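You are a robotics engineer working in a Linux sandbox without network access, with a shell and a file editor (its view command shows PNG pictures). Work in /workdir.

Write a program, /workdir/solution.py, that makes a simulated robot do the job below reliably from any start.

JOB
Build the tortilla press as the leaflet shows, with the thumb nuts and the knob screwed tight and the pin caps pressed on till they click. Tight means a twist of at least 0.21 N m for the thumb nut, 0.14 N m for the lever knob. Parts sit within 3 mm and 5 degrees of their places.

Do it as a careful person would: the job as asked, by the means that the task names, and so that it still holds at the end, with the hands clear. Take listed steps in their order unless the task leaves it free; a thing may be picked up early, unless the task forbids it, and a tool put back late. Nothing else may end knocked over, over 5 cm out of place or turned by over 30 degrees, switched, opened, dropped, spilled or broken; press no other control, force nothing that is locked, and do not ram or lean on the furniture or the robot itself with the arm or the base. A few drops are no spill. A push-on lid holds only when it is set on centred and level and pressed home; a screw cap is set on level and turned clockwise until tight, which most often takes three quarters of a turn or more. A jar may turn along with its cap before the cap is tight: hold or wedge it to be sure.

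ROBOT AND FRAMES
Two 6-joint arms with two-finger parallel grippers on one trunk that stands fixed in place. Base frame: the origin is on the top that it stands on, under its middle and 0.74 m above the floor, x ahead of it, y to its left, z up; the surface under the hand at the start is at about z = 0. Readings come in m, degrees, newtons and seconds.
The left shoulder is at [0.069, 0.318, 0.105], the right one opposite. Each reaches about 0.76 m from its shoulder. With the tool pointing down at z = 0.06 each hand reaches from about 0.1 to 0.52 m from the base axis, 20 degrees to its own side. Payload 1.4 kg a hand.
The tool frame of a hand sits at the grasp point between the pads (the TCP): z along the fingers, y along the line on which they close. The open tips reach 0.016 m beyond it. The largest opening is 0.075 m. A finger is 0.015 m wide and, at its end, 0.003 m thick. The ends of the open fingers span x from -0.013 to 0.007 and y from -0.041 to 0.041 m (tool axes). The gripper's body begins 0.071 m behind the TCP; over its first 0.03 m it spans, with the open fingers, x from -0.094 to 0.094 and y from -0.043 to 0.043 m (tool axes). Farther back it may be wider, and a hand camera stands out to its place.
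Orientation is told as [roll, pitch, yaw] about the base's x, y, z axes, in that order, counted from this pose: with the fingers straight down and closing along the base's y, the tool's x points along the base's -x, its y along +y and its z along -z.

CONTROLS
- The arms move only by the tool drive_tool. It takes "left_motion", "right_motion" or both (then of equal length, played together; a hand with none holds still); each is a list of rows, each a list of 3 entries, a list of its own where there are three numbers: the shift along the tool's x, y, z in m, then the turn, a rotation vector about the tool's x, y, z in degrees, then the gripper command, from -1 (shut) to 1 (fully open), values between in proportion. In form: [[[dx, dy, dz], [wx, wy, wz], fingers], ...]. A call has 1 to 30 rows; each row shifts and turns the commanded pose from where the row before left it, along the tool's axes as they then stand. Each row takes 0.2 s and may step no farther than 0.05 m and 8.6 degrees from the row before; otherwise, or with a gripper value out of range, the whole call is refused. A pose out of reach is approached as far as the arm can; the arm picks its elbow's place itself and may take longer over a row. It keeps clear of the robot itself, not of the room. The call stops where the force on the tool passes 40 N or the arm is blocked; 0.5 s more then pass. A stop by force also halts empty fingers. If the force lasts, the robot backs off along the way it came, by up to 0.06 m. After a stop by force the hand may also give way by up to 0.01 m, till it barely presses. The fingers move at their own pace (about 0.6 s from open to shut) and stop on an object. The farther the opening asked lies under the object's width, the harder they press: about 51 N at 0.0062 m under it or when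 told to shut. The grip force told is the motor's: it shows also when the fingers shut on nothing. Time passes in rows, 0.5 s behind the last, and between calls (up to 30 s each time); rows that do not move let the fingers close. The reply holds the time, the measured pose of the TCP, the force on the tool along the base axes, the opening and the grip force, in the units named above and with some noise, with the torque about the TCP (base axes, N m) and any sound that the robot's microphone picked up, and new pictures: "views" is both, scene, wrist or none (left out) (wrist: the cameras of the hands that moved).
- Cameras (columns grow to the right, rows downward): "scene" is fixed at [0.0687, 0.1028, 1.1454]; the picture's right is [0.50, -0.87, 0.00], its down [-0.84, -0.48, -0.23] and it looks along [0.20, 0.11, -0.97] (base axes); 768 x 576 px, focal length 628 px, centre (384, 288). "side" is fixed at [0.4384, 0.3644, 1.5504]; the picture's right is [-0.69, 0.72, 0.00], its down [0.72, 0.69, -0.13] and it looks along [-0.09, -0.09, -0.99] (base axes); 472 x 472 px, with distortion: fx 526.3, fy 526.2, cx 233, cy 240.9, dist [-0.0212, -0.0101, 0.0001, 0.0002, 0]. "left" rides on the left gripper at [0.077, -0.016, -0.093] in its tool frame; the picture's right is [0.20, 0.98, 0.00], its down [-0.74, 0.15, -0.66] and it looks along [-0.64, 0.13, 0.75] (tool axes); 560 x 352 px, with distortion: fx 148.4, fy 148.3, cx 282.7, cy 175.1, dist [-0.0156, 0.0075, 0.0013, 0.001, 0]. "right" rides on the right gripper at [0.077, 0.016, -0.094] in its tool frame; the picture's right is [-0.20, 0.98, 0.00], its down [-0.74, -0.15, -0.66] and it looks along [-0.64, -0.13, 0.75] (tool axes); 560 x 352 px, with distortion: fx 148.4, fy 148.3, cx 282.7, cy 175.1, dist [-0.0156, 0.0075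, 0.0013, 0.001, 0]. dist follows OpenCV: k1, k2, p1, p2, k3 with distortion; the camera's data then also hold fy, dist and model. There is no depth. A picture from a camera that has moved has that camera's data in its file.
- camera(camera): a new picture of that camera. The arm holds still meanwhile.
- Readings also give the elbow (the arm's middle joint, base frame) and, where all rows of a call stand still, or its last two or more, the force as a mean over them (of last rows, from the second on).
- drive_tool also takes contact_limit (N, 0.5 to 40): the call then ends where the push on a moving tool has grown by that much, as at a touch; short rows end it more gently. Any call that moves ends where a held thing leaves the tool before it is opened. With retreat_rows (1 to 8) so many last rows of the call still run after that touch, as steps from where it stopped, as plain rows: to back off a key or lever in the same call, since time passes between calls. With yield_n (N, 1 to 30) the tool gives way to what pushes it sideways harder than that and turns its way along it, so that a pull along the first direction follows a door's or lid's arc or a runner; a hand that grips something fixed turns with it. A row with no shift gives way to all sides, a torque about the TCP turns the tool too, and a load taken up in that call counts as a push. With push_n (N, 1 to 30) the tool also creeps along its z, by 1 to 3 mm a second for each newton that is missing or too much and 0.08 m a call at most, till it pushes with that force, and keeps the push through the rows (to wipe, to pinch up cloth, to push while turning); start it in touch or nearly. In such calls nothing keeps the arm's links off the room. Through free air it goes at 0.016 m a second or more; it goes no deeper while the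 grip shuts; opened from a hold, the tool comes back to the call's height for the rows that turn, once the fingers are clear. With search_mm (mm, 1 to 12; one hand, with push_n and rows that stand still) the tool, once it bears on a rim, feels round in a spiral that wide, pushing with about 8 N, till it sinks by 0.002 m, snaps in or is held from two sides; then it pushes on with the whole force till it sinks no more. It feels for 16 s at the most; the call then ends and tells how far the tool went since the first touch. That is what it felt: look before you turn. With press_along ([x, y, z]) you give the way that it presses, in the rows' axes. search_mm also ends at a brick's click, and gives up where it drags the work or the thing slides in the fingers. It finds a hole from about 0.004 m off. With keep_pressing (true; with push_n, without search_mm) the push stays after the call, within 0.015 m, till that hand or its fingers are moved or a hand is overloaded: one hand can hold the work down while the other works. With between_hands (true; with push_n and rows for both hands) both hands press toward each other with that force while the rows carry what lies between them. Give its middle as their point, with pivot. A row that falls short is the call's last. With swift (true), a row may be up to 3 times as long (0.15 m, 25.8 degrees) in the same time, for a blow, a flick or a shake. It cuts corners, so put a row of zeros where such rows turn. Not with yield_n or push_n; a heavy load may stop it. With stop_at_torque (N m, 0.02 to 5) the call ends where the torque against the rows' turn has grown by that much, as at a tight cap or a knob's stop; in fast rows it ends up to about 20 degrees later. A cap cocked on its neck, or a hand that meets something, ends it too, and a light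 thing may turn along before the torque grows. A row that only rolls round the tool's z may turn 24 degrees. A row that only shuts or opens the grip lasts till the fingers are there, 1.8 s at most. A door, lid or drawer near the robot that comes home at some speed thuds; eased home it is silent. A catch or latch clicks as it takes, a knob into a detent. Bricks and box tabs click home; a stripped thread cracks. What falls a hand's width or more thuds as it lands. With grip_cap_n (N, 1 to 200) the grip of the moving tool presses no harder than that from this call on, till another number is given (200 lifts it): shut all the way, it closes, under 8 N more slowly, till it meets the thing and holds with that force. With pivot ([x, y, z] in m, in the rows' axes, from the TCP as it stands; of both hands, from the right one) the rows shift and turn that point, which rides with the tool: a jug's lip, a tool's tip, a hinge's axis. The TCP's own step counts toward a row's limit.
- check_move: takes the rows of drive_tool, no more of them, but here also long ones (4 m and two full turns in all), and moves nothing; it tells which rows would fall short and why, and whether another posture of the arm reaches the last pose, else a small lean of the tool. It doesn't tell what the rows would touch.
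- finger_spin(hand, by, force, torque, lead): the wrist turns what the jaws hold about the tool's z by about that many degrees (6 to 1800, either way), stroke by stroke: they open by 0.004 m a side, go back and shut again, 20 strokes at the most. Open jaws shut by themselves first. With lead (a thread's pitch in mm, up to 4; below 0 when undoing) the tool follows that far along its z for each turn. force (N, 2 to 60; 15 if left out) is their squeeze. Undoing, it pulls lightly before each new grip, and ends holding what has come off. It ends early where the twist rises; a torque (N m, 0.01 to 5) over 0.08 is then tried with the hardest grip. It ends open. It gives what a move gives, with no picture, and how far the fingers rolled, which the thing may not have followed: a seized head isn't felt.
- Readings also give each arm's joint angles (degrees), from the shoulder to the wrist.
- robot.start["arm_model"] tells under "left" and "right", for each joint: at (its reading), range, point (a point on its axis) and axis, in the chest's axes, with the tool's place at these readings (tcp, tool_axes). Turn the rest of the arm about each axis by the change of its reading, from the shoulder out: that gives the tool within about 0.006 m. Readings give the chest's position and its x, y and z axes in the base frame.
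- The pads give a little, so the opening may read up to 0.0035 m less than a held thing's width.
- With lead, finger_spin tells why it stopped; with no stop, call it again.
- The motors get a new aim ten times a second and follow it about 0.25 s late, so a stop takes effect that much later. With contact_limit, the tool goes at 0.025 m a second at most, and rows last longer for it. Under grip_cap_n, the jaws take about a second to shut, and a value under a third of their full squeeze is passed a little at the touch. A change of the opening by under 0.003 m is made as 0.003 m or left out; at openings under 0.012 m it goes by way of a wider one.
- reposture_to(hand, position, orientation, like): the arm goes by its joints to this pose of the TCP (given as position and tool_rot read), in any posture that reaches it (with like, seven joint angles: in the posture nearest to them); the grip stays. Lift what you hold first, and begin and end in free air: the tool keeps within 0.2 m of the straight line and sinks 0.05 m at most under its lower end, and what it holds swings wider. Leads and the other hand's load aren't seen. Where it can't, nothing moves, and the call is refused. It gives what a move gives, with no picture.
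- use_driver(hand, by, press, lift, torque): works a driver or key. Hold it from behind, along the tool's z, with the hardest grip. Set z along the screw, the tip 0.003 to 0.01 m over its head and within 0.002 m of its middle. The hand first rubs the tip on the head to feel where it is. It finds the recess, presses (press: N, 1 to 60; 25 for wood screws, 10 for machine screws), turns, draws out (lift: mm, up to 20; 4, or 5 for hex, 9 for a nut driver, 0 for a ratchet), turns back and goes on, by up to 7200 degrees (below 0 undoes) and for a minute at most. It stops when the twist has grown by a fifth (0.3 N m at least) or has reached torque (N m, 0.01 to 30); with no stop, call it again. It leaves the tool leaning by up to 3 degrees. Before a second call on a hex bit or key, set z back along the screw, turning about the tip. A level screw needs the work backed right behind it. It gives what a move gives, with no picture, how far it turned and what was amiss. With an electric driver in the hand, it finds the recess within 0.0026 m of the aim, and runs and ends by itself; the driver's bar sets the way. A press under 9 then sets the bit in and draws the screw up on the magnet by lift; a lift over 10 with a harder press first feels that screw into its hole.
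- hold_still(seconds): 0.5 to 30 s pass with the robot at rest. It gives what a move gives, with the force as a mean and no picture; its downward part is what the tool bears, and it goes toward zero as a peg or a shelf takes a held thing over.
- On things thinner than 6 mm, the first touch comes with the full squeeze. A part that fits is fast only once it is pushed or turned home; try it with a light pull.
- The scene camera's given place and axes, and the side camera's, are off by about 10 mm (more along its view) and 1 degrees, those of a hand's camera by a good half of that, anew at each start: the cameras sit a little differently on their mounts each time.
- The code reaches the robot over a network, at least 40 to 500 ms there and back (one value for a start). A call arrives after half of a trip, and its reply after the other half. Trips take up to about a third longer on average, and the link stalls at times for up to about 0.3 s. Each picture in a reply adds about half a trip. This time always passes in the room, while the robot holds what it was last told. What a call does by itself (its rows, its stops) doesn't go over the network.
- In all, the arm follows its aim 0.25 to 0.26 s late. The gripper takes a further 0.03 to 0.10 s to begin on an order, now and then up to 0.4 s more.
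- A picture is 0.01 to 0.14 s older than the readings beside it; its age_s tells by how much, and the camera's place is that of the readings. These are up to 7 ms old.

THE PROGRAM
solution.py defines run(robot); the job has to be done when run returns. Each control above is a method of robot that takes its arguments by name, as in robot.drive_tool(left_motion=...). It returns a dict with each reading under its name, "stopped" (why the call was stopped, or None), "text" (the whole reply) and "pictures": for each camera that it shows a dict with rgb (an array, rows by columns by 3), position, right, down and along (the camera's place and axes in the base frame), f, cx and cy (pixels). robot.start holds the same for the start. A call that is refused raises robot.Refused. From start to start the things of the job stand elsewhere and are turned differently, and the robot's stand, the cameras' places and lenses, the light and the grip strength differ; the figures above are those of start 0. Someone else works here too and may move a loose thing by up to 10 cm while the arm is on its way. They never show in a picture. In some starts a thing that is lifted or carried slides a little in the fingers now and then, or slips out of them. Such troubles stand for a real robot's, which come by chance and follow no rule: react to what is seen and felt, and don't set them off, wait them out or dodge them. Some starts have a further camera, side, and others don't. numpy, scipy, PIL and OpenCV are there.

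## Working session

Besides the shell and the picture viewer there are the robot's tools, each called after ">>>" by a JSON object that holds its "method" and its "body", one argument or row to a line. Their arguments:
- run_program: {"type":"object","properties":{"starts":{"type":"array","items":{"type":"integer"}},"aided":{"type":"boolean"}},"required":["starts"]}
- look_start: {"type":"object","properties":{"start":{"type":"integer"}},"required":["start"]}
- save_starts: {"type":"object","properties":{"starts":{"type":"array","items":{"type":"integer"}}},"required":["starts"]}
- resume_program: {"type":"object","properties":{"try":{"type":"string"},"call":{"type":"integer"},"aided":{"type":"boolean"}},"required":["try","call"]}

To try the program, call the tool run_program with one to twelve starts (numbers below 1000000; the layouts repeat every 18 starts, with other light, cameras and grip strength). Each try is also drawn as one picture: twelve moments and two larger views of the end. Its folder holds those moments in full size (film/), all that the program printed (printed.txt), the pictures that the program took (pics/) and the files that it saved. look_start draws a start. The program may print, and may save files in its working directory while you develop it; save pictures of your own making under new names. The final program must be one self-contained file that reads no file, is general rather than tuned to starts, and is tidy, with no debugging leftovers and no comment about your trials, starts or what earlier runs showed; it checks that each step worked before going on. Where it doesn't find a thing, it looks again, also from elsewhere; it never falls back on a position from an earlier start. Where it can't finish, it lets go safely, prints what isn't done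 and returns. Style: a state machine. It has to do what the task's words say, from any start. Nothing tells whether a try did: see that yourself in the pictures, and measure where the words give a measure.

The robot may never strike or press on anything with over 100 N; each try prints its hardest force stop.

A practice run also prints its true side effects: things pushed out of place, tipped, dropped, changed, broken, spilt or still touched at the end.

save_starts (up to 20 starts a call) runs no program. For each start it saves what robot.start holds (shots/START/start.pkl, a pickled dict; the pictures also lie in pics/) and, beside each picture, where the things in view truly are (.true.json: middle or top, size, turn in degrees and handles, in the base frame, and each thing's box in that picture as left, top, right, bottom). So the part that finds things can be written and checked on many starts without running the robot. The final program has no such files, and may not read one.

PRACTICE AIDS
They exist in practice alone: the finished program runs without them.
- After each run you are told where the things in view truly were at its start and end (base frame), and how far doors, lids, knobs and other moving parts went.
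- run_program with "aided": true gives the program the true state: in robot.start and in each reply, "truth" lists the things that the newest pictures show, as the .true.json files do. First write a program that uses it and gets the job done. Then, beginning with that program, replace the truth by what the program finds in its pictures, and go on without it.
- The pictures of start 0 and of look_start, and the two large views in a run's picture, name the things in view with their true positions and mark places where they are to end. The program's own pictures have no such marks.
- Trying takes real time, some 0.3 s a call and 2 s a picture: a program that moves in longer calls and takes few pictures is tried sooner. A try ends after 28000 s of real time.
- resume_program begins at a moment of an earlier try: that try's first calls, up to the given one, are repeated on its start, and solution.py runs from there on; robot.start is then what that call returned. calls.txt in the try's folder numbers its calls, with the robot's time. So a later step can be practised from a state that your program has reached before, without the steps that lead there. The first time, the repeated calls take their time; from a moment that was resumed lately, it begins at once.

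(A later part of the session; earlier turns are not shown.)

```bash
cd /workdir; cat dev/seg.sh; cat dev/hook.py; cat dev/x16.py dev/last.py; dev/sum.sh 033
```

```text
#!/bin/bash
# seg.sh RUN START from to [width] : log lines of calls from..to
awk -v a=$3 -v b=$4 '{c=substr($1,2)+0; if(c>=a&&c<=b) print}' /workdir/runs/$1_start$2/log.txt | grep -av "picture\|  row \|PLAN from" | sed "s/ M=[^]]*]//; s/'size': [^]]*], //; s/ head pan.*//; s/ [0-9]*s\]/]/; s/drive_tool //; s/  */ /g; s/\[ /[/g; s/'//g" | cut -c1-${5:-170}

# ======================= development hook =======================
import os,sys,pickle,time,glob
np.set_printoptions(precision=2,suppress=True,linewidth=200)
_LOG=open('log.txt','w') if 'runs' in os.getcwd() else sys.stdout
DEV=dict(calls=0,pic=0,last=None,im=None,t=0)
def L(*a):
    print(f"[{DEV['calls']} {DEV['t']:.0f}s]",*a,file=_LOG); _LOG.flush()
def mmdeg(T): d=untwist(T); return np.r_[d[:3]/MM,d[3:]/DEG]
_call=Rig.call
def call(self,control,**kw):
    DEV['calls']+=1
    r=_call(self,control,**kw); DEV['t']=r['t']
    if control!='camera':
        s=control
        for a in self.arms:
            if a.name+'_motion' in kw or kw.get('hand')==a.name:
                s+=f" {a.name[0]} n={len(kw.get(a.name+'_motion',[]))} p={a.hand.pose[:3,3]/MM} lag={(a.as_read(a.q)[:3,3]-a.as_read(a.aim-(a.command(a.q)-a.q))[:3,3])/MM} dq={a.q-a.aim} F={r[a.name+'_wrist_force']} M={r[a.name+'_wrist_torque']} w={a.width/MM:.1f}/{r[a.name+'_finger_force']}"
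                with open('joints.txt','a') as f: print(a.name,len(kw.get(a.name+'_motion',[])),-sum(f[2][2] for f in a.joints.load)/9.81,int(a.aim_known),*a.q,*a.aim,*r[a.name+'_wrist_force'],*r[a.name+'_wrist_torque'],file=f)
        extra=[l for l in r['text'].split('\n') if not l.startswith(('left_','right_','left joints allow','right joints allow','t:','chest','stops so far'))]
        L(s,{k:v for k,v in kw.items() if 'motion' not in k and control!='reposture_to'} or '',r['stopped'] or '',' | '.join(extra)[:300])
    return r
Rig.call=call
_picture=Rig.picture
def picture(self,camera):
    DEV['calls']+=1; r=self.robot.camera(camera=camera); p=Picture(r['pictures'][camera])
    with open(f"view{DEV['calls']:04d}.pkl",'wb') as f: pickle.dump(dict(camera=camera,data={k:v for k,v in r['pictures'][camera].items() if k!='rgb'},truth=r.get('truth'),arms={a.name:(a.q,a.width,a.camera.pose,a.hand.pose,a.held and self.things.index(a.held)) for a in self.arms},things=[(t.kind,t.pose,t.parent is not None) for t in self.things]),f)
    DEV['truth']=r.get('truth')
    for a in self.arms:
        if a.name==camera:
            seat=inv(a.as_read(a.q))@p.stated_pose; d=mmdeg(DEV.setdefault(camera,seat)@inv(seat))
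            L('picture',camera)
    return p
Rig.picture=picture
def _flush():
    if DEV['im'] is not None: cv2.imwrite(DEV['name'],DEV['im'][...,::-1],[cv2.IMWRITE_JPEG_QUALITY,88])
_observe=Rig.observe
_fit_shape=fit_shape
def fit_shape(*a):
    f=_fit_shape(*a); DEV.setdefault('fits',[]).append(f); DEV['args']=a; return f
def observe(self,picture,viewer,thing,*a,**k):
    before=inv(viewer.pose)@thing.pose; t0=time.process_time(); DEV['fits']=[]
    fit=_observe(self,picture,viewer,thing,*a,**k); raw=fit or DEV['fits'][0]; _,shape,_,_,hidden=DEV['args']
    T=inv(viewer.pose)@thing.pose
    if DEV['last'] is not picture:
        DEV['last']=picture; DEV['im']=cv2.resize(picture.rgb,None,fx=2,fy=2,interpolation=cv2.INTER_CUBIC); DEV['name']=f"ov{DEV['calls']:04d}_{picture.size[0]}.jpg"
    U=T if fit or not raw else before@twist(raw.offset)
    i,_=picture.outline(shape,U,hidden,gap=2)
    for u in picture.project(apply(U,shape.rounded(i,inv(U)[:3,3]))): cv2.circle(DEV['im'],(int((u[0]*2+.5)*8),int((u[1]*2+.5)*8)),5,(0,255,0) if fit else (255,0,255),-1,cv2.LINE_AA,3)
    _flush()
    P=self.belief.relation(viewer,thing)[2]
    L('   see',thing.kind,('OK' if fit is DEV['fits'][0] else 'MOVED') if fit else 'NO',' '.join(f'{r.score:.2f}/{r.size:.0f}' if r else '-' for r in DEV['fits']),'d',mmdeg(inv(before)@U).round(1),'sd',np.sqrt(np.diag(P))/np.r_[[MM]*3,[DEG]*3],f'{time.process_time()-t0:.2f}s')
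    return fit
Rig.observe=observe
def _aided_things(rig,leaflet=None):
    for t in rig.robot.start['truth']:
        k,T=truth_pose(t)
        if k!='leaflet': add_thing(rig,k,T)
    if leaflet: add_thing(rig,'leaflet',shift(*leaflet[:2])@turn(2,leaflet[2])@shift(-0.0965)@turn(1,27),8)
def add_thing(rig,k,T,mm=2):
    th=Thing(rig.belief,k,T,spread(0.01,0.01)); th.blur(th.looseness((mm,mm,0.15),(0.05,0.05,mm*0.6))); rig.things.append(th); return th
def truth_report(rig,*kinds):
    for t in rig.reply.get('truth',[]):
        k,T=truth_pose(t)
        if k in kinds: L('TRUTH',{a:b for a,b in t.items() if a not in('box',)})
class _P(pickle.Pickler):
    def persistent_id(self,o):
        if o is DEV.get('robot'): return 'robot'
        if isinstance(o,type) and globals().get(o.__name__) is o and o.__module__==__name__: return 'class:'+o.__name__
        return None
class _U(pickle.Unpickler):
    def persistent_load(self,i): return DEV['robot'] if i=='robot' else globals()[i[6:]]
def checkpoint(obj,rig,tag=''):
    rig.call('hold_still',seconds=0.5); DEV['robot']=rig.robot; keep=rig.reply; rig.reply={k:v for k,v in keep.items() if k!='pictures'}
    with open(f"cp{DEV['calls']:04d}_{DEV['t']:.2f}.pkl",'wb') as f: _P(f).dump((DEV['calls'],obj))
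    rig.reply=keep; L('CHECKPOINT',tag)
def restore(robot):
    if robot.start['t']<0.5: return None
    DEV['robot']=robot; start=os.getcwd().split('_')[-1]
    files=sorted(f for f in glob.glob(f"/workdir/runs/*_{start}/cp*.pkl") if abs(float(f.split('_')[-1][:-4])-robot.start['t'])<0.011)
    DEV['calls'],obj=_U(open(files[-1],'rb')).load(); [setattr(a.joints,'load',[]) for a in obj.arms if not isinstance(a.joints.load,list)]; L('restored',files[-1]); return obj
_drive=Rig.drive
def drive(self,plans,**o):
    q0={a:(a.q.copy(),a.aim.copy()) for a in plans}
    st=_drive(self,plans,**o)
    if st and 'torque' not in st:
        for a,p in plans.items():
            L('PLAN from',q0[a][0].round(1),'now',a.q.round(1)); [L('  row',i+1,x[0].round(1),(a.as_read(x[0])[:3,3]/MM).round(0)) for i,x in enumerate(p[:30])]
    return st
Rig.drive=drive
_forget=Finder.forget
def forget(self,t): L('FORGET',t.kind,t.centre/MM); _forget(self,t)
Finder.forget=forget
_scan=Finder.scan
def scan(self,*a,**k):
    before=list(self.missing); t0=time.process_time(); _scan(self,*a,**k)
    L('SCAN found',[(t.kind,(t.centre[:2]/MM).round().tolist()) for t in self.things if t in before],'missing',[t.kind for t in self.missing],f'{time.process_time()-t0:.1f}s')
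Finder.scan=scan
# whole job with checkpoints at each tick_off / survey end
STOP_AFTER=int(os.environ.get('X',99))
def _wrap(name):
    f=getattr(Job,name)
    def g(self):
        L('STATE',name,self.step.name); t0=time.process_time()
        try: r=f(self)
        except Trouble as e: L('TROUBLE',e); raise
        if name=='choose': m=self.move; L('MOVE',m.arm.name,round(m.cost,2),'relay' if m.is_relay else '',m.thing.centre/MM,'way',m.way,'grip',mmdeg(m.grip).round(0),f'{time.process_time()-t0:.1f}s')
        if name in('tick_off','survey') or (name=='fit' and self.step.kind in SCREWED): checkpoint(self,self,f'{name} done={self.done}')
        if name=='tick_off' and self.done>=LAST: return None
        return r
    setattr(Job,name,g)
for _n in 'survey tick_off choose fetch set_down fit tighten press recover finish give_up'.split(): _wrap(_n)
def run(robot):
    job=restore(robot)
    if job is None: job=Job(robot); state=job.survey
    else:
        if type(job) is Hands:
            job.__class__=Job; job.fitted={'base':job.loose('base')[0]}; job.done=job.attempts=job.snaps=0
            for t in job.things:
                if t.kind=='cap':
                    if t.pose[1,1]<0: t.rebase(TWICE[1])
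                    t.proof=5
        state=job.next_step
    try: job.run(state)
    except Exception:
        import traceback; traceback.print_exc(file=_LOG); _LOG.flush(); raise
LAST=99
LEAFLET=[s for s in LEAFLET if s.kind!="nut"]
== /workdir/runs/033_start0 [98 184s]
 45:R0.46~ 64:L0.14 s0.2/0.5 L0.5 [lever bracket
  88 TROUBLE no grip takes the hinge to its place
    RECOVER
  89 TROUBLE no grip takes the hinge to its place
    RECOVER
  90 TROUBLE no grip takes the hinge to its place
    RECOVER
  91 TROUBLE no grip takes the hinge to its place
    RECOVER
  92 TROUBLE no grip takes the hinge to its place
    RECOVER
  93 TROUBLE no grip takes the hinge to its place
    RECOVER
  94 TROUBLE no grip takes the hinge to its place
    RECOVER
  95 TROUBLE no grip takes the hinge to its place
    RECOVER
  96 TROUBLE no grip takes the hinge to its place
    RECOVER
  97 TROUBLE no grip takes the hinge to its place
    RECOVER
  98 TROUBLE no grip takes the hinge to its place
    GIVE_UP
== /workdir/runs/033_start1 [308 735s]

  24 FORGET nut [186.88   6.29   7.8 ]
  26 FORGET nut [253.37  -4.68   7.8 ]
    39:R0.12 s-0.2/0.6 L1.1 [lever bracket 71:R0.14 s0.1/1.0 L1.1 [hinge bracket 97:L1.16~
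  108 stopped in row 1 (left hand): the held thing left the tool; the commanded pose is now the measured one stopped in row 1 (left hand): the held thing le
  108 FORGET plate [473.83 141.83  35.3 ]
  108 TROUBLE the plate slipped out of the fingers
    RECOVER 120:R1.81~ 143:R0.11 s0.2/0.9 L0.6 [plate 176:R0.32 s50.1/50.9 s0.4/2.5 L2.0 [hinge pin 230:R3.1 s0.1/1.2 (snap) L1.4 [hinge cap 278:R8.7~
  280 stopped in row 15 (right hand): the arm was blocked (arm near the robot's body); the commanded pose is now the measured one right hand out of reach, a
  280 TROUBLE the right arm did not get through: stopped in row 15 (right hand): the arm was blocked (arm near the r
    RECOVER 281:R9.84~
  283 right hand out of reach, : row 1 (row 1: the arm would meet the robot's body; short by 0.006 m and 0.0 degrees)
  283 TROUBLE the right arm did not get through: it fell short
    RECOVER 284:R11.73~
  286 right hand out of reach, : row 1 (row 1: the arm would meet the robot's body; short by 0.011 m and 0.0 degrees)
  286 TROUBLE the right arm did not get through: it fell short
    RECOVER 287:R14.07~
  289 right hand out of reach, : row 1 (row 1: the arm would meet the robot's body; short by 0.012 m and 0.0 degrees)
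  289 TROUBLE the right arm did not get through: it fell short
    RECOVER 290:R15.63~
  292 right hand out of reach, : row 1 (row 1: the arm would meet the robot's body; short by 0.012 m and 0.0 degrees)
  292 TROUBLE the right arm did not get through: it fell short
    RECOVER 293:R17.71~
  295 right hand out of reach, : row 1 (row 1: the arm would meet the robot's body; short by 0.012 m and 0.0 degrees)
  295 TROUBLE the right arm did not get through: it fell short
    RECOVER 296:R19.89~
  298 right hand out of reach, : row 1 (row 1: the arm would meet the robot's body; short by 0.01 m and 0.0 degrees)
  298 TROUBLE the right arm did not get through: it fell short
    RECOVER 299:R21.6~
  301 right hand out of reach, : row 1 (row 1: the arm would meet the robot's body; short by 0.011 m and 0.0 degrees)
  301 TROUBLE the right arm did not get through: it fell short
    RECOVER 302:R23.45~
  304 right hand out of reach, : row 1 (row 1: the arm would meet the robot's body; short by 0.012 m and 0.0 degrees)
  304 TROUBLE the right arm did not get through: it fell short
    RECOVER 305:R25.4~
  307 right hand out of reach, : row 1 (row 1: the arm would meet the robot's body; short by 0.012 m and 0.0 degrees)
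  307 TROUBLE the right arm did not get through: it fell short
    RECOVER 308:R27.38~ GIVE_UP
== /workdir/runs/033_start13 [450 1036s]

  31 FORGET hinge [190.78 376.44  24.82]
    37:R0.21 s-0.0/0.3 L0.4 [lever bracket 60:L0.27 s0.5/1.0 L0.7 [hinge bracket 92:L0.08 s15.3/32.1 s15.8/32.1
  119 TROUBLE the left hand cannot reach there
    RECOVER 128:L2.63 s15.5/32.3 s-0.1/0.8 L1.3 [plate 161:L1.0 s0.4/1.6 L1.8 [hinge pin 192:R3.96 s0.9/1.5 (snap) L1.1 [hinge cap 233:R0.12 s0.1/0.4 L0.6 [wear pad 261:R0.54 s7.0/25.7 s0.1/0.4 L0.7 [lever 293:L1.02 s0.4/1.0 L1.2 [lever pin 319:R1.76 s0.4/0.4 (snap) L1.2 [lever cap 358:R0.45 s3.7/4.2 s-0.4/0.5 L0.9 T2159 T2162 L1.4 [knob FINISH
== /workdir/runs/033_start15 [85 192s]

  38 FORGET cap [ 256.78 -187.23   11.11]
    50:R0.39 s-0.0/0.8 L1.1 [lever bracket
  75 TROUBLE no grip takes the hinge to its place
    RECOVER
  76 TROUBLE no grip takes the hinge to its place
    RECOVER
  77 TROUBLE no grip takes the hinge to its place
    RECOVER
  78 TROUBLE no grip takes the hinge to its place
    RECOVER
  79 TROUBLE no grip takes the hinge to its place
    RECOVER
  80 TROUBLE no grip takes the hinge to its place
    RECOVER
  81 TROUBLE no grip takes the hinge to its place
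    RECOVER
  82 TROUBLE no grip takes the hinge to its place
    RECOVER
  83 TROUBLE no grip takes the hinge to its place
    RECOVER
  84 TROUBLE no grip takes the hinge to its place
    RECOVER
  85 TROUBLE no grip takes the hinge to its place
    GIVE_UP
== /workdir/runs/033_start4 [287 625s]
 41:L0.55 s14.6/15.8 s14.6/15.4 s15.0/16.2
  84 TROUBLE the fork does not go into its place
    RECOVER 93:L0.46 s-0.2/0.7 L0.8 [lever bracket 120:L0.74~ 138:L0.61 s-0.2/0.6 L0.5 [hinge bracket 164:L0.54 s16.3/34.0 s0.9/1.9 L1.4 [plate 208:L0.63 s46.3/46.9 s46.7/47.4 s46.3/46.8
  268 TROUBLE the pin does not go into its place
    RECOVER
  269 TROUBLE there is no place for the pin
    RECOVER
  270 TROUBLE there is no place for the pin
    RECOVER
  271 TROUBLE there is no place for the pin
    RECOVER
  272 TROUBLE there is no place for the pin
    RECOVER
  273 TROUBLE there is no place for the pin
    RECOVER
  274 TROUBLE there is no place for the pin
    RECOVER
  275 TROUBLE there is no place for the pin
    RECOVER
  276 TROUBLE there is no place for the pin
    RECOVER
  277 TROUBLE there is no place for the pin
    RECOVER
  278 TROUBLE there is no place for the pin
    RECOVER
  279 TROUBLE there is no place for the pin
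    RECOVER
  280 TROUBLE there is no place for the pin
    RECOVER
  281 TROUBLE there is no place for the pin
    RECOVER
  282 TROUBLE there is no place for the pin
    RECOVER
  283 TROUBLE there is no place for the pin
    RECOVER
  284 TROUBLE there is no place for the pin
    RECOVER
  285 TROUBLE there is no place for the pin
    RECOVER
  286 TROUBLE there is no place for the pin
    RECOVER
  287 TROUBLE there is no place for the pin
    GIVE_UP
== /workdir/runs/033_start6 [489 1111s]
 44:R0.2 s0.4/0.5 L1.3 [lever bracket 70:R0.48 s0.4/0.8 L1.1 [hinge bracket 103:L2.18 s0.0/0.6 L1.2 [plate 139:L1.11 s40.3/43.1 s-1.4/1.7 L1.9 [hinge pin 182:R3.87 s-0.0/0.2 (snap) L0.7 [hinge cap 226:R0.16
  229 FORGET pad [ 208.61 -232.06    8.87]
    233:R0.19 s0.5/0.9 L0.7 [wear pad 258:R0.81~ 278:R0.45 s0.1/1.1 L1.3 [lever 310:L0.9 s47.4/50.4 s-1.6/1.5 L1.5 [lever pin 362:R2.3 s0.9/1.1 (snap) L0.6 [lever cap 408:R0.44 s-0.1/1.9 L1.8 T2168 T2170 L0.9 [knob FINISH
```

```bash
cd /workdir; dev/seg.sh 033 13 100 118 260; cat src/s02_shapes.py | sed -n 130,289p
```

```text
[100] l n=2 p=[442.16 411.7 37.87] lag=[-0.16 -0.1 0.25] dq=[0.1 -0.04 0.27 -0.24 0.13 -0.01] F=[0.6, 1.0, 0.0] w=27.8/58.1 {grip_cap_n: 200} 
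[101] l n=7 p=[441.51 411.32 68.67] lag=[-0.81 -0.25 -4.23] dq=[0.11 1.58 1.79 -2.15 -0.25 -0.07] F=[0.3, -0.4, -5.8] w=27.8/58.9 
[102] see plate OK 0.54/688 0.54/689 0.54/689 d [0.3 0.2 -0. -0.1 -0.2 -0.2] sd [0.16 0.16 0.21 0.11 0.17 0.09] 0.24s
[102] STATE fit plate
[103] l n=13 p=[305.27 106.77 125.5 ] lag=[-1.97 0.91 -1.51] dq=[0.14 1.24 1.29 -1.25 0.71 0.52] F=[0.2, -0.5, -4.9] w=27.8/58.0 
[104] see plate OK 0.49/691 0.49/689 0.49/689 d [0. 0.1 -0. 0. 0. -0. ] sd [0.13 0.14 0.17 0.08 0.13 0.07] 0.42s
[105] l n=5 p=[312.35 39.01 102.95] lag=[-1.83 2.16 0.81] dq=[0.37 0.53 2.02 -1.54 0.7 0.3 ] F=[-4.3, 3.1, -6.6] w=27.8/57.9 
[106] see plate OK 0.49/691 0.50/691 0.50/691 d [0. 0. 0. -0. 0. 0.] sd [0.12 0.13 0.15 0.07 0.11 0.06] 0.38s
[107] l n=14 p=[312.67 36.88 101.9 ] lag=[-1.58 0.22 -0.14] dq=[0.1 1.21 1.24 -1.18 0.83 0.13] F=[-0.1, 0.7, -5.0] w=27.8/57.8 
[108] l n=14 p=[313.45 37.23 101.7 ] lag=[-0.79 0.73 -0.34] dq=[0.1 1.34 1.15 -0.94 0.91 0.11] F=[0.8, -0.7, -4.7] w=27.8/58.4 
[109] l n=14 p=[313.99 36.56 102.33] lag=[0.12 -0.08 0.28] dq=[0.11 1.18 1.3 -1.15 0.84 0.33] F=[-0.1, 0.5, -5.1] w=27.8/57.9 
[110] see plate OK 0.49/692 0.49/692 0.49/692 d [0. 0. 0. -0. 0. 0.] sd [0.12 0.12 0.14 0.07 0.09 0.06] 0.39s
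[111] l n=27 p=[315.83 36.11 79.35] lag=[3.09 -1.54 17.21] dq=[0.05 -0.79 0.01 0.09 1.25 0.16] F=[-1.1, 1.5, 1.4] w=27.8/57.9 
[112] see plate MOVED 0.12/690 0.50/690 0.50/690 d [4.5 0.1 -1.3 0.1 -7.2 -0.1] sd [0.17 0.15 0.23 0.11 0.18 0.1 ] 0.37s
[112] SHORT 15.31365650585931 OFF 32.073988616033894 [7.3 -1.34 14.01 -1.02 -8.86 0.04]
[112] TRUTH {name: pressing plate, centre: [0.332, 0.043, 0.075], yaw: -84.0, tilt: 9, foot_top_z: [0.026, 0.124]}
[113] l n=9 p=[313.03 35.69 103.79] lag=[-0.28 -0.08 1.1 ] dq=[0.05 0.89 1.33 -1.91 1.41 0.08] F=[-2.5, 2.0, -5.1] w=27.8/58.1 
[114] see plate OK 0.54/691 0.54/694 0.54/694 d [-0.2 0. 0. 0. -0.1 -0. ] sd [0.14 0.13 0.17 0.08 0.12 0.08] 0.29s
[115] l n=14 p=[315.19 37.28 103.35] lag=[0.5 0.59 0.77] dq=[0.23 1.22 0.96 -1.62 1.36 0.11] F=[0.5, -0.1, -4.6] w=27.8/58.5 
[116] l n=14 p=[315.19 37. 102.26] lag=[-0.17 -0.46 -0.33] dq=[0.17 1.19 1.12 -1.82 1.27 0.18] F=[0.5, 0.8, -5.9] w=27.8/57.9 
[117] see plate OK 0.58/691 0.58/693 0.58/693 d [-0. 0. 0. 0. -0. -0.] sd [0.13 0.12 0.15 0.07 0.1 0.07] 0.32s
[118] l n=26 p=[315.41 35.69 80.37] lag=[1.52 -2.07 17.61] dq=[0.11 -0.65 -0.42 -0.23 1.21 0.08] F=[3.6, -1.6, 4.3] w=27.8/57.8 
            if len(i) and (normals @ eye > offsets + grow).any():
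                rate = rays[i] @ normals.T
                at = (offsets + grow - normals @ eye) / np.where(np.abs(rate) < 1e-9, 1e-9, rate)
                enter = np.maximum(np.where(rate < 0, at, -1).max(1), 0)
                hidden[i] = enter < np.minimum(np.where(rate >= 0, at, 9).min(1), far[i] - 0.3 * MM)
        return hidden


BOARD_TOP, STUD_TOP, FOOT = 26.0, 41.0, 4.0
FORK_X, FORK_STUD_Y, FORK_HOLE_Z = -118.0, 57.0, 78.0
HINGE_X, HINGE_STUD_Y, HINGE_HOLE_Z = 118.0, 68.0, 36.0
EAR_INSIDE, EAR_OUTSIDE, EAR_ABOVE_HOLE = 14.9, 18.7, 13.0
PLATE_HOLE_X, RIB_TOP, PEGS_X, PEG_TOP = 118.0, 50.0, -10.0, 62.0
PAD_TOP = 17.0
LEVER_HOLE_X, LEVER_HOLE_Z, LEVER_TOP, LEVER_STUD_X, LEVER_STUD_TOP = -110.0, 11.0, 22.0, 106.5, 33.0
SHANK, PIN_HEAD, CAP_HALF = 53.0, 17.0, 9.0
STUDS = [(x, side * y) for x, y in ((FORK_X, FORK_STUD_Y), (HINGE_X, HINGE_STUD_Y))
         for side in (1, -1)]


def stud(shape, centre, bottom, top, radius=2.8):
    profile = [(radius, bottom), (radius, top - 1), (radius - 0.8, top)]
    return shape.lathe(profile, centre, sharp=95, unseen=(0,))


def draw_base():
    shape = Shape(2.5).prism(oblong(-145.1, 145.1, -95.2, 95.2, 4.5), -0.8, BOARD_TOP, fillet=3)
    shape.circle(82, (0, 0), BOARD_TOP, 1, kind=LINE, corners=96)
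    for centre in STUDS:
        stud(shape, centre, BOARD_TOP, STUD_TOP)
    return shape


def draw_bracket(reach, stud_y, hole_z):
    shape = Shape().prism(oblong(-18, 18, -reach, reach, 5.2), 0.6, FOOT)
    ear = oblong(FOOT, hole_z + EAR_ABOVE_HOLE, -13.8, 13.8, (4.7, 0, 0, 4.7))
    for side in (-1, 1):
        shape.circle(3.8, (0, side * stud_y), FOOT, 1)
        shape.prism(ear, side * EAR_INSIDE, side * EAR_OUTSIDE, "y")
        shape.circle(4.8, (hole_z, 0), side * EAR_INSIDE, -side, "y")
        shape.circle(4.8, (hole_z, 0), side * EAR_OUTSIDE, side, "y")
    return shape


def draw_plate():
    shape = Shape(2).prism(oblong(-90, 90, -90, 90, 12), 0.9, 17.2, rounding=12)
    shape.prism(oblong(18, RIB_TOP, -75, 132, (4.7, 4.7, 0, 4.7)), -14.1, 14.1, "y", fillet=0.6)
    for side in (-1, 1):
        shape.circle(4.4, (HINGE_HOLE_Z, PLATE_HOLE_X), side * 14.1, side, "y")
        stud(shape, (PEGS_X + side * 25, 0), RIB_TOP, PEG_TOP, 3.75)
    return shape


def draw_lever():
    shape = Shape().prism(oblong(0.4, LEVER_TOP + 0.2, -123.5, 123.5, 5), -14, 14, "y", fillet=0.5)
    for side in (-1, 1):
        shape.circle(4.3, (LEVER_HOLE_Z, LEVER_HOLE_X), side * 14, side, "y")
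    return stud(shape, (LEVER_STUD_X, 0), LEVER_TOP, LEVER_STUD_TOP)


def draw_pad():
    shape = Shape().prism(oblong(-40, 40, -14, 14, 5), 0.7, PAD_TOP, rounding=5)
    return shape.circle(4.65, (-25, 0), PAD_TOP, 1).circle(4.65, (25, 0), PAD_TOP, 1)


def draw_nut():
    shape = Shape().lathe([(13.75, 5), (13.75, 14.6)], fillet=0.75)
    return shape.lathe([(8.5, 0.4), (8.5, 5)], unseen=(1,)).circle(3.1, (0, 0), 15.2, 1, corners=12)


def draw_knob():
    head = [(17.7, 16.3), (17.7, 28.2), (16.5, 30.6), (9.2, 33.7), (1, 34)]
    return Shape().lathe([(10.6, 0.3), (10.6, 16.3)], unseen=(1,)).lathe(head, sharp=70, fillet=0.6)


def draw_pin():
    """Its origin lies under the head; the shank points along -y."""
    shape = Shape().prism(octagon(21.8), 0, PIN_HEAD, "y", fillet=0.9, sharp=50)
    return shape.lathe([(3.9, 0), (3.9, -45), (2.2, -SHANK)], axis="y", unseen=(0,))


def draw_cap():
    """Its mouth faces +y."""
    shape = Shape().prism(octagon(22), -CAP_HALF, CAP_HALF, "y", fillet=0.9)
    return shape.circle(5.2, (0, 0), CAP_HALF, 1, "y")


def draw_rest():
    shape = Shape().prism(oblong(-45, 45, -12, 12), 0.7, 8, unseen=(1,))
    for a, b in ((-45, -33.5), (-26.5, 26.5), (33.5, 45)):
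        shape.prism(oblong(a, b, -12, 12), 8, 13, unseen=(0,))
    return shape


def draw_leaflet():
    return Shape(4).prism(oblong(0, 3, -211, 211), 0, 305)


def draw_stand():
    """The robot's fixed parts in the base frame."""
    shape = Shape(20).lathe([(52, 0), (52, 115)]).lathe([(25, 115), (25, 400)], (-8, 0))
    shape.prism(oblong(-120, 20, -60, 60), 400, 700)
    for y in (-300, 300):
        shape.prism(oblong(22, 98, y - 103, y + 103), 27, 66)
        shape.lathe([(45, 0), (45, 110)], (60, y))
    return shape


SHAPES = {
    "base": draw_base().done(),
    "fork": draw_bracket(73, FORK_STUD_Y, FORK_HOLE_Z).done(),
    "hinge": draw_bracket(83.9, HINGE_STUD_Y, HINGE_HOLE_Z).done(),
    "plate": draw_plate().done(),
    "lever": draw_lever().done(),
    "pad": draw_pad().done(),
    "nut": draw_nut().done(),
    "knob": draw_knob().done(),
    "pin": draw_pin().done(),
    "cap": draw_cap().done(),
    "rest": draw_rest().done(),
    "leaflet": draw_leaflet().done(),
}
STAND = draw_stand().done()
# The room round an arm's foot, in its mount, that the robot keeps its hands out of.
FOOT_ZONE = Shape(20).prism(oblong(-45, 45, -106, 106), -79, -38).lathe([(68, -38), (68, 25)], (6, 0)).done()

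# The lines of the two fingers that a hand's camera sees, with y counted outward from the pad.
FINGER_LINES = {
    "carrier": ([(5.8, 2.8, 15.8), (6.35, 7.35, -12.3), (5.85, 23.3, -49), (5.1, 24.2, -68)],
                [(5.8, 2.8, 15.8), (3.6, 0.5, 15.9), (-6.7, -0.2, 13), (-59.4, 3.2, -44.1)]),
    "runner": ([(5.8, 2.4, 15.8), (6.05, 7.4, -12.5), (6.3, 24.8, -54.5), (6.4, 24.75, -62.1)],
               [(5.8, 2.4, 15.8), (4.1, 0.2, 15.9), (-9, -0.2, 13), (-57.3, 2.5, -43.8)]),
}
FINGER_SECTIONS = ((16, 2.6, -7), (-12, 7.5, -30), (-51, 24, -64), (-72, 24.5, -80))


def draw_finger_lines(side, opening):
    shape = Shape()
    for name, outward in (("carrier", side), ("runner", -side)):
        for line in FINGER_LINES[name]:
            points = (np.array(line) + Y * opening / MM / 2) * (1, outward, 1)
            front = np.tile(X, (len(points) - 1, 1))
            shape.edges(points[:-1], points[1:], front, front, CREASE)
    return shape.done()


def draw_finger(outward):
    shape = Shape(20)
    rings = [[(6.2, 0, z), (6.2, outward * thick, z), (back, outward * thick * 0.6, z), (back, 0, z)]
             for z, thick, back in FINGER_SECTIONS]
    for i in range(len(rings) - 1):
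        shape.loft(rings[i:i + 2])
    return shape.prism(oblong(-12, 6.5, *sorted((outward * 24, -outward * 38))), -77, -65).done()


FINGERS = {outward: draw_finger(outward) for outward in (-1, 1)}
PALM = Shape(20).prism(oblong(-87, 6.5, -46, 46), -100, -73).lathe([(32, -200), (32, -100)], (-44, 0))
PALM.done()
```

```bash
cd /workdir; python3 -c "
import cv2,numpy as np
a=[cv2.imread(f'runs/033_start13/ov{n:04d}_560.jpg') for n in (104,110)]
cv2.imwrite('tmp/a.png',np.vstack(a))"; sed -n '/def look/,/def view/p' src/s09_search.py
```

```text
    def look(self, arm, *wanted, others=0):
        """Measures the wanted things, and some others in view; tells whether it saw the first."""
        picture = self.wrist_picture(arm)
        into = inv(arm.camera.pose)
        points = {t: apply(into, t.centre) for t in self.things if t not in wanted and t.parent is None}
        shown = [t for t, point in points.items() if picture.shows(point, picture.project(point))]
        shown.sort(key=lambda t: norm(points[t]) - 1.5 * t.shape.radius)
        fits = {}
        for thing in sorted({*wanted, *shown[:others]}, key=largest_first):
            measure = self.recheck if thing.parent is None else self.observe
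            fits[thing] = measure(picture, arm.camera, thing, self.leeway(thing) if thing in wanted else None)
        return fits[wanted[0]] is not None

    def scan_with(self, camera, leniency=0.0):
        """Scans a new picture from a hand, or from a fixed camera given by name."""
        if camera in self.arms:
            self.scan(self.wrist_picture(camera), camera.camera, leniency)
        else:
            self.scan(self.picture(camera), self.fixed_cameras[camera], leniency)

    def parking(self, arm):
        """A posture drawn up and swung as far out of the way as the walls allow."""
        qs = DRAWN_UP + np.outer((80, 60, 40, 20, 10, 0, -15), SWIVEL) * arm.side
        gaps = Space(arm, FULL_OPENING, [], self.walls).clearance(qs)
        return qs[np.minimum(gaps, 0.02).argmax()]

    def park(self, arm):
        q = self.parking(arm)
        if np.abs(arm.q - q).max() > 8:
            self.travel(arm, q)

    def view(self, arm, thing, avoid=()):
```

View /workdir/tmp/a.png

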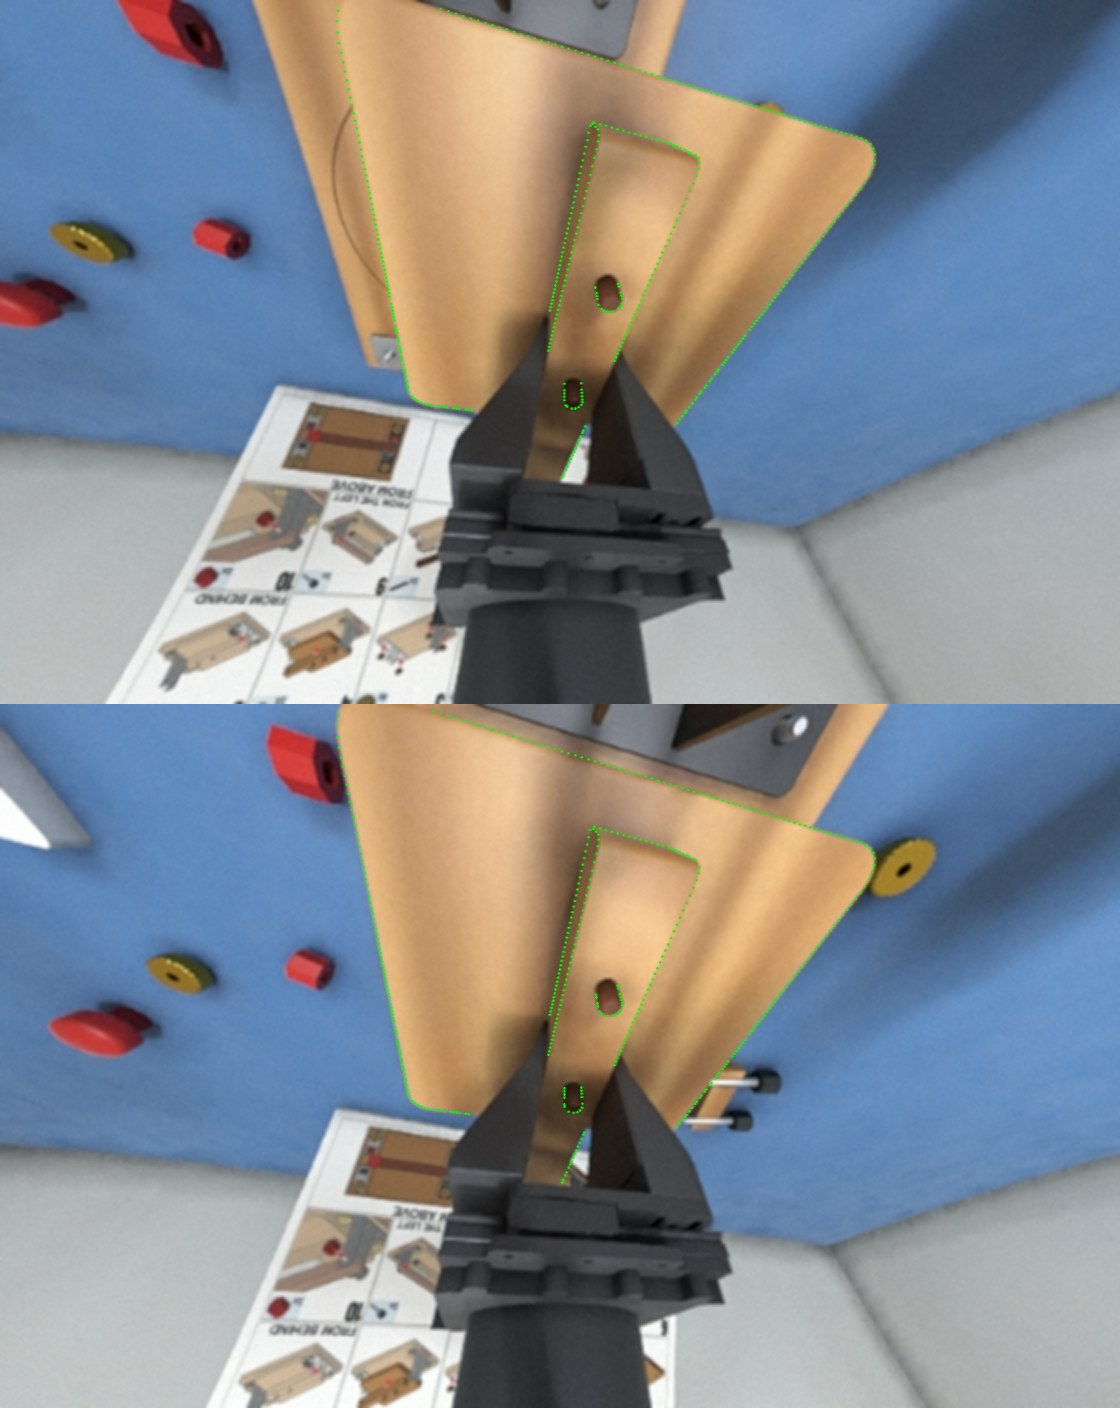

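```bash
cd /workdir; dev/seg.sh 033 4 196 242 230 | grep -av "see \(cap\|nut\|pad\|knob\|lever\|leaflet\|rest\)" | cut -c1-200; sed -n '/def recheck/,/^$/p' src/s09_search.py
```

```text
[196] l n=14 p=[369.22 52.71 102.37] lag=[0.25 -1.01 1.52] dq=[-0.21 1.73 0.43 0.4 0.36 -0.3 ] F=[0.2, -0.2, -4.8] w=27.8/49.7 
[197] l n=14 p=[369.25 52.68 101.71] lag=[0.83 -0.03 0.91] dq=[-0.12 1.95 -0.03 0.7 0.33 -0.18] F=[-4.3, 3.9, -6.3] w=27.8/50.3 
[198] l n=14 p=[368.93 53.82 99.93] lag=[0.53 1.17 -0.91] dq=[0.06 1.86 0.36 0.43 0.32 -0.28] F=[2.7, -3.0, -3.2] w=27.8/49.9 
[199] see plate OK 0.56/497 0.56/496 0.56/497 d [-0. -0. 0. 0. -0. 0.] sd [0.12 0.12 0.13 0.06 0.08 0.06] 0.37s
[200] l n=14 p=[369.5 53.62 99.22] lag=[-0.24 -0.89 -1.59] dq=[-0.17 1.92 0.58 0.11 0.43 -0.12] F=[1.5, -1.5, -4.0] w=27.8/49.9 
[201] l n=14 p=[368.58 53.53 101.1 ] lag=[-0.84 -0.4 0.28] dq=[-0.21 1.93 0.43 0.36 0.34 -0.19] F=[0.1, 0.4, -6.0] w=27.8/50.3 
[202] l n=27 p=[369.89 53.05 63.75] lag=[1.75 0.05 2.84] dq=[0.02 1.56 0.36 0.26 0.23 -0.19] F=[-0.8, 0.3, -6.4] w=27.8/50.6 
[203] see plate OK 0.54/499 0.55/501 0.55/498 d [0. -0. -0. -0. 0. -0.] sd [0.12 0.11 0.12 0.06 0.08 0.06] 0.40s
[203] SHORT 0.9143548071380881 OFF 1.887056505186095 [1.16 -0.5 0.88 -0.39 -0.33 0.07]
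[203] TRUTH {name: pressing plate, centre: [0.387, 0.055, 0.058], yaw: -90.0, tilt: 0, foot_top_z: [0.026, 0.09]}
[204] l n=5 p=[370.92 52.66 64.45] lag=[0.7 -0.5 -0. ] dq=[-0.25 0.73 -0.71 0.8 0.36 -0.18] F=[-0.6, 0.9, -0.7] w=35.9/0.0 
[205] l n=6 p=[372.79 51.2 96.06] lag=[1.67 -1.85 -3.49] dq=[-0.3 0.65 0.18 -0.46 0.27 -0.08] F=[-3.7, 3.7, -1.8] w=35.9/0.0 
[206] see plate OK 0.55/554 d [0.1 -0. -0.9 0.4 0.1 -0.2] sd [0.18 0.18 0.23 0.13 0.18 0.12] 0.07s
[206] LEFT True 1.428101321198436 [1.26 -0.46 0.12 -0.04 -0.18 -0.07]
[206] TRUTH {name: press base, centre: [0.365, 0.055, 0.021], yaw: -90.0, tilt: 0, foot_top_z: [0.0, 0.041]}
[206] TRUTH {name: pressing plate, centre: [0.387, 0.055, 0.057], yaw: -90.0, tilt: 0, foot_top_z: [0.026, 0.088]}
[206] STATE tick_off plate
[207] hold_still {seconds: 0.5} 
[207] CHECKPOINT tick_off done=3
[207] STATE choose hinge pin
[208] see pin OK 0.54/59 d [0. 0. -0. -0. -0. 0.] sd [0.29 0.26 0.29 0.07 0.08 0.36] 0.04s
[208] see pin OK 0.51/48 d [-0. -0. -0. -0. 0. 0.] sd [0.31 0.26 0.29 0.07 0.08 0.47] 0.04s
[208] SCAN found [] missing [] 1.2s
[208] MOVE left 0.63 [427.21 249.18 11.15] way [0. 0. 1.] grip [0. 12. 10. 123. -123. 10.] 1.4s
[208] STATE fetch hinge pin
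[209] l n=14 p=[436.85 279.52 60.53] lag=[2.48 0.98 3.69] dq=[-0.2 -0.39 -0.11 -0.11 0.47 -0.17] F=[2.4, 0.1, 2.6] w=35.9/0.1 
[210] see pin OK 0.39/98 d [0.3 0. -0. -0. -0. 0.1] sd [0.25 0.26 0.42 0.15 0.14 0.37] 0.04s
[210] see pin OK 0.36/95 0.40/96 0.40/96 d [0.2 0.1 -0.2 0. -0. 0.1] sd [0.23 0.25 0.38 0.15 0.14 0.33] 0.15s
[211] l n=14 p=[436.24 278.67 50.05] lag=[1.78 0.07 0.36] dq=[-0.12 0.19 -0.02 -0.09 -0.01 -0.22] F=[0.3, -0.5, 0.3] w=35.9/0.0 
[212] see pin OK 0.37/99 0.41/96 0.42/96 d [-0.1 -0.6 -0.1 0. -0. 0.1] sd [0.23 0.33 0.38 0.15 0.14 0.28] 0.15s
[213] l n=4 p=[435.88 279.1 29.17] lag=[1.49 -0.33 4.51] dq=[-0.12 -0.35 -0.24 0.1 -0.19 -0.13] F=[2.9, -0.3, 1.5] w=35.9/0.0 
[214] l n=14 p=[435.18 279.11 22.75] lag=[0.79 0.22 1.16] dq=[-0.21 0. -0.09 -0.07 0.27 -0.24] F=[1.0, 0.0, 0.8] w=35.9/0.0 
[215] l n=14 p=[433.48 278.03 21.49] lag=[-0.91 -0.78 0.06] dq=[-0.26 -0. 0.04 0.04 0.13 -0.25] F=[1.0, 1.2, -0.2] w=35.9/0.0 
[216] l n=14 p=[434.55 278.27 21.12] lag=[0.19 -0.08 -0.34] dq=[-0.25 0.08 -0. -0.01 0.11 -0.32] F=[-0.1, 0.4, 0.0] w=35.9/0.1 
[217] l n=2 p=[434.55 278.27 21.12] lag=[0.04 -0.02 -0.07] dq=[-0.25 0.08 -0. -0.01 0.11 -0.32] F=[0.1, 0.3, 0.0] w=21.1/50.2 {grip_cap_n: 200} 
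[218] l n=6 p=[433.27 277.93 53.3 ] lag=[-1.35 -0.65 -2.67] dq=[-0.32 0.4 0.41 -0.29 0.37 -0.32] F=[-4.7, -0.7, -2.9] w=21.1/50.3 
[219] see pin OK 0.38/142 0.40/133 0.42/132 d [0.1 -0. -0.4 0.9 0. 0.3] sd [0.22 0.39 0.61 1.27 0.7 0.36] 0.20s
[219] STATE fit hinge pin
[220] l n=14 p=[477.55 140.15 70.68] lag=[3.3 -1. 1.59] dq=[-0.36 0.58 -0.42 0.25 0.52 -0.02] F=[4.3, -0.6, -1.0] w=21.1/49.7 
[221] see hinge OK 0.57/204 d [-1.3 0.2 -0.1 0.1 0.1 0.1] sd [0.32 0.21 0.44 0.16 0.18 0.21] 0.06s
[221] see pin MOVED 0.34/142 0.47/150 0.51/144 d [-0.8 -2.3 4.8 -2.8 0.1 -1. ] sd [0.22 0.42 0.91 2.05 0.81 0.38] 0.22s
[222] l n=14 p=[478.33 143.69 68.07] lag=[1.51 0.58 1.34] dq=[-0.05 0.27 -0.11 0.48 0.04 0.15] F=[-0.4, -1.1, 0.0] w=20.8/49.9 
[223] l n=14 p=[477.32 142.42 66.75] lag=[0.52 -0.61 0.04] dq=[-0.27 0.34 -0.12 0.37 0.41 -0.05] F=[-0.6, 0.2, -1.0] w=20.8/49.6 
[224] see hinge OK 0.59/177 d [-0.4 0. 0. 0. 0. -0. ] sd [0.3 0.19 0.42 0.15 0.18 0.2 ] 0.03s
[224] see pin OK 0.40/148 0.41/154 0.42/154 d [-0.2 -0.1 0.4 0.5 0. -0. ] sd [0.2 0.39 0.8 1.63 0.8 0.33] 0.11s
[225] l n=14 p=[476.06 141.88 66.59] lag=[-0.64 0.26 0.06] dq=[-0.19 0.22 -0.07 0.59 0.25 -0.1 ] F=[0.7, 0.0, -0.6] w=20.8/50.4 
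[226] l n=14 p=[476.37 142.07 65.58] lag=[-0.44 0.16 -0.94] dq=[-0.19 0.31 -0.07 0.63 0.28 0.15] F=[-1.8, 0.3, 0.4] w=20.8/49.8 
[227] l n=14 p=[476.94 142.25 66.74] lag=[0.28 0.46 0.17] dq=[-0.17 0.25 0.06 0.38 0.39 0.02] F=[0.0, -0.2, -1.2] w=20.8/49.8 
[228] see hinge OK 0.61/132 d [-0.6 -0.6 -0.1 -0. 0. -0.1] sd [0.29 0.22 0.41 0.15 0.18 0.18] 0.05s
[228] see pin OK 0.42/148 0.43/151 0.42/154 d [-0.1 -0.1 0.2 0.3 0. 0. ] sd [0.18 0.37 0.74 1.39 0.8 0.3 ] 0.20s
[229] l n=8 p=[478.87 135.37 65.11] lag=[0.7 3.1 -1.24] dq=[0.09 0.38 -0.13 0.85 0.71 0.05] F=[-2.4, 0.3, -0.9] w=20.8/49.8 
[230] l n=8 p=[480.05 133.72 64.54] lag=[2.41 10.46 -1.82] dq=[0.51 0.21 -0.03 1.14 2.12 0.16] F=[-0.9, 1.6, 0.1] w=20.8/50.3 
[231] l n=8 p=[479.62 132.85 64.01] lag=[3.36 19.81 -5.47] dq=[1. 0.16 0.21 1.74 3.85 0.03] F=[-1.0, 5.0, 0.2] w=20.8/50.1 
[232] l n=8 p=[479.97 132.23 64.22] lag=[5.43 28.6 -8.54] dq=[1.51 0.19 0.38 2.13 5.49 -0.05] F=[-1.5, 6.9, -1.8] w=20.8/50.1 
[233] l n=8 p=[479.72 131.68 64.19] lag=[7.12 37.28 -11.95] dq=[2.09 0.2 0.38 2.96 6.88 0.02] F=[0.8, 6.0, 1.2] w=20.8/49.7 
[234] see pin OK 0.38/124 0.41/125 0.44/121 d [-0.1 -0.1 0.1 0.3 0. 0. ] sd [0.17 0.36 0.71 1.25 0.8 0.28] 0.20s
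[234] SHORT 46.29525591660839 OFF 46.85592241036449 [-0.03 46.43 -3.53 2.52 0.4 0.55]
[234] TRUTH {name: pivot pin, centre: [0.492, 0.108, 0.056], yaw: 6.0, tilt: 92, foot_top_z: [0.039, 0.073]}
[234] TRUTH {name: pivot pin, centre: [0.487, 0.238, 0.011], yaw: 19.0, tilt: 90, foot_top_z: [0.0, 0.022]}
[235] l n=11 p=[478.21 141.3 65.71] lag=[1.09 -0.55 -0.55] dq=[-0.17 0.58 -0.2 0.35 0.28 0.04] F=[1.4, -0.3, 0.0] w=20.8/50.1 
[236] see hinge OK 0.61/121 d [-0.3 -0.5 -0.1 -0. 0. -0.1] sd [0.3 0.24 0.43 0.15 0.18 0.18] 0.05s
[236] see pin OK 0.43/147 0.42/154 0.42/156 d [-0. -0.1 0.2 0.1 0. 0.1] sd [0.17 0.34 0.67 1.14 0.8 0.26] 0.21s
[237] l n=14 p=[478.78 143.16 65.94] lag=[0.79 -0.4 -0.23] dq=[-0.19 0.44 -0.04 0.24 0.35 -0.05] F=[0.1, 0.0, -0.7] w=20.8/50.2 
[238] l n=14 p=[478.24 143.63 67.36] lag=[0.3 0.1 1.17] dq=[-0.15 0.26 -0.01 0.21 0.32 -0.07] F=[-1.9, 0.3, -0.2] w=20.8/49.9 
[239] l n=14 p=[477.55 143.56 65.28] lag=[-0.52 0. -0.85] dq=[-0.13 0.38 -0.15 0.58 0.21 -0. ] F=[0.6, -0.1, -0.2] w=20.8/50.3 
[240] see hinge OK 0.60/135 d [-0.4 -0.9 -0.1 -0. 0. -0.1] sd [0.28 0.21 0.41 0.14 0.18 0.17] 0.05s
[240] see pin OK 0.40/149 0.41/145 0.42/144 d [-0. 0. -0. 0.3 -0. 0. ] sd [0.16 0.33 0.64 1.07 0.8 0.24] 0.20s
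[241] l n=14 p=[478.9 143.72 66.93] lag=[0.94 0.32 0.77] dq=[-0.06 0.36 -0.08 0.19 0.21 -0.16] F=[0.8, 0.0, 0.2] w=20.8/49.9 
[242] l n=14 p=[478.19 143.61 66.36] lag=[0.13 0.22 0.25] dq=[-0.01 0.39 -0.33 0.62 0.15 0.12] F=[-0.4, -1.1, 0.1] w=20.8/49.3 
    def recheck(self, picture, viewer, thing, leeway=None):
        """Measures a thing that lies on the table; forgets it if it plainly is not there."""
        hidden, guise = self.screen(viewer, [thing]), GUISES[thing.kind]
```

```bash
cd /workdir; python3 -c "
import cv2,numpy as np
a=[cv2.imread(f'runs/033_start4/ov{n:04d}_560.jpg') for n in (219,221,228,234)]
a=[cv2.resize(x[130:480,330:830],None,fx=1.4,fy=1.4,interpolation=cv2.INTER_CUBIC) for x in a]
cv2.imwrite('tmp/a.png',np.vstack([np.hstack(a[:2]),np.hstack(a[2:])]))"; sed -n '/def recheck/,/def look/p' src/s09_search.py | head -40
```

```text
    def recheck(self, picture, viewer, thing, leeway=None):
        """Measures a thing that lies on the table; forgets it if it plainly is not there."""
        hidden, guise = self.screen(viewer, [thing]), GUISES[thing.kind]

        def probe(T):
            points = apply(T @ inv(guise.lying), probes(thing.kind))
            return picture.cells(points), ~hidden(onto_table(viewer.pose, points))

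        T = inv(viewer.pose) @ thing.pose
        doubt = self.doubt(viewer, thing) / thing.shape.radius
        (rows, columns), free = probe(T)
        shown = (free & (rows > 0))[2 * RING:]
        if doubt > 0.6 + 0.006 / thing.shape.radius or shown.mean() < 0.15:
            return None
        fit = self.observe(picture, viewer, thing, leeway,
                           lambda U: doubt < 0.2 or resemblance(picture, thing.kind, *probe(U))[1] > 0.3)
        sight = viewer.pose[:3, 3] - thing.centre
        pixels = picture.focal[0] * np.median(thing.shape.high - thing.shape.low) / norm(sight)
        if doubt < 0.3 and pixels > 8 and not (fit and 1.3 + 2 * fit.score > guise.bar):
            bare = (picture.paints["table"][rows, columns][2 * RING:] * shown).mean() > 0.55
            if bare or (shown.mean() > 0.85 and norm(sight) < 0.25 and unit(sight)[2] > 0.7):
                self.forget(thing)
                return None
        if fit:
            thing.seen_close |= norm(sight) < 0.3 and shown.mean() > 0.6
            self.tell_ends(picture, viewer, thing)
        return fit

    def tell_ends(self, picture, viewer, thing):
        """Weighs the marks that tell one end of a thing from the other; turns it round if they say so."""
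        if thing.kind in TWO_ENDED and thing.proof < 5 * PROVEN:
            T, hidden = inv(viewer.pose) @ thing.pose, self.screen(viewer, [thing])
            thing.proof += (mouth_proof if thing.kind == "cap" else marks_proof)(picture, thing.kind, T, hidden)
            if thing.proof < -1:
                thing.rebase(TWICE[1])
                thing.proof = -thing.proof

    def crowded(self, thing, viewer):
        """Whether a thing would lie in another, or could be one of its kind that is known already."""
        points = apply(thing.pose @ inv(GUISES[thing.kind].lying), probes(thing.kind)[2 * RING:])
```

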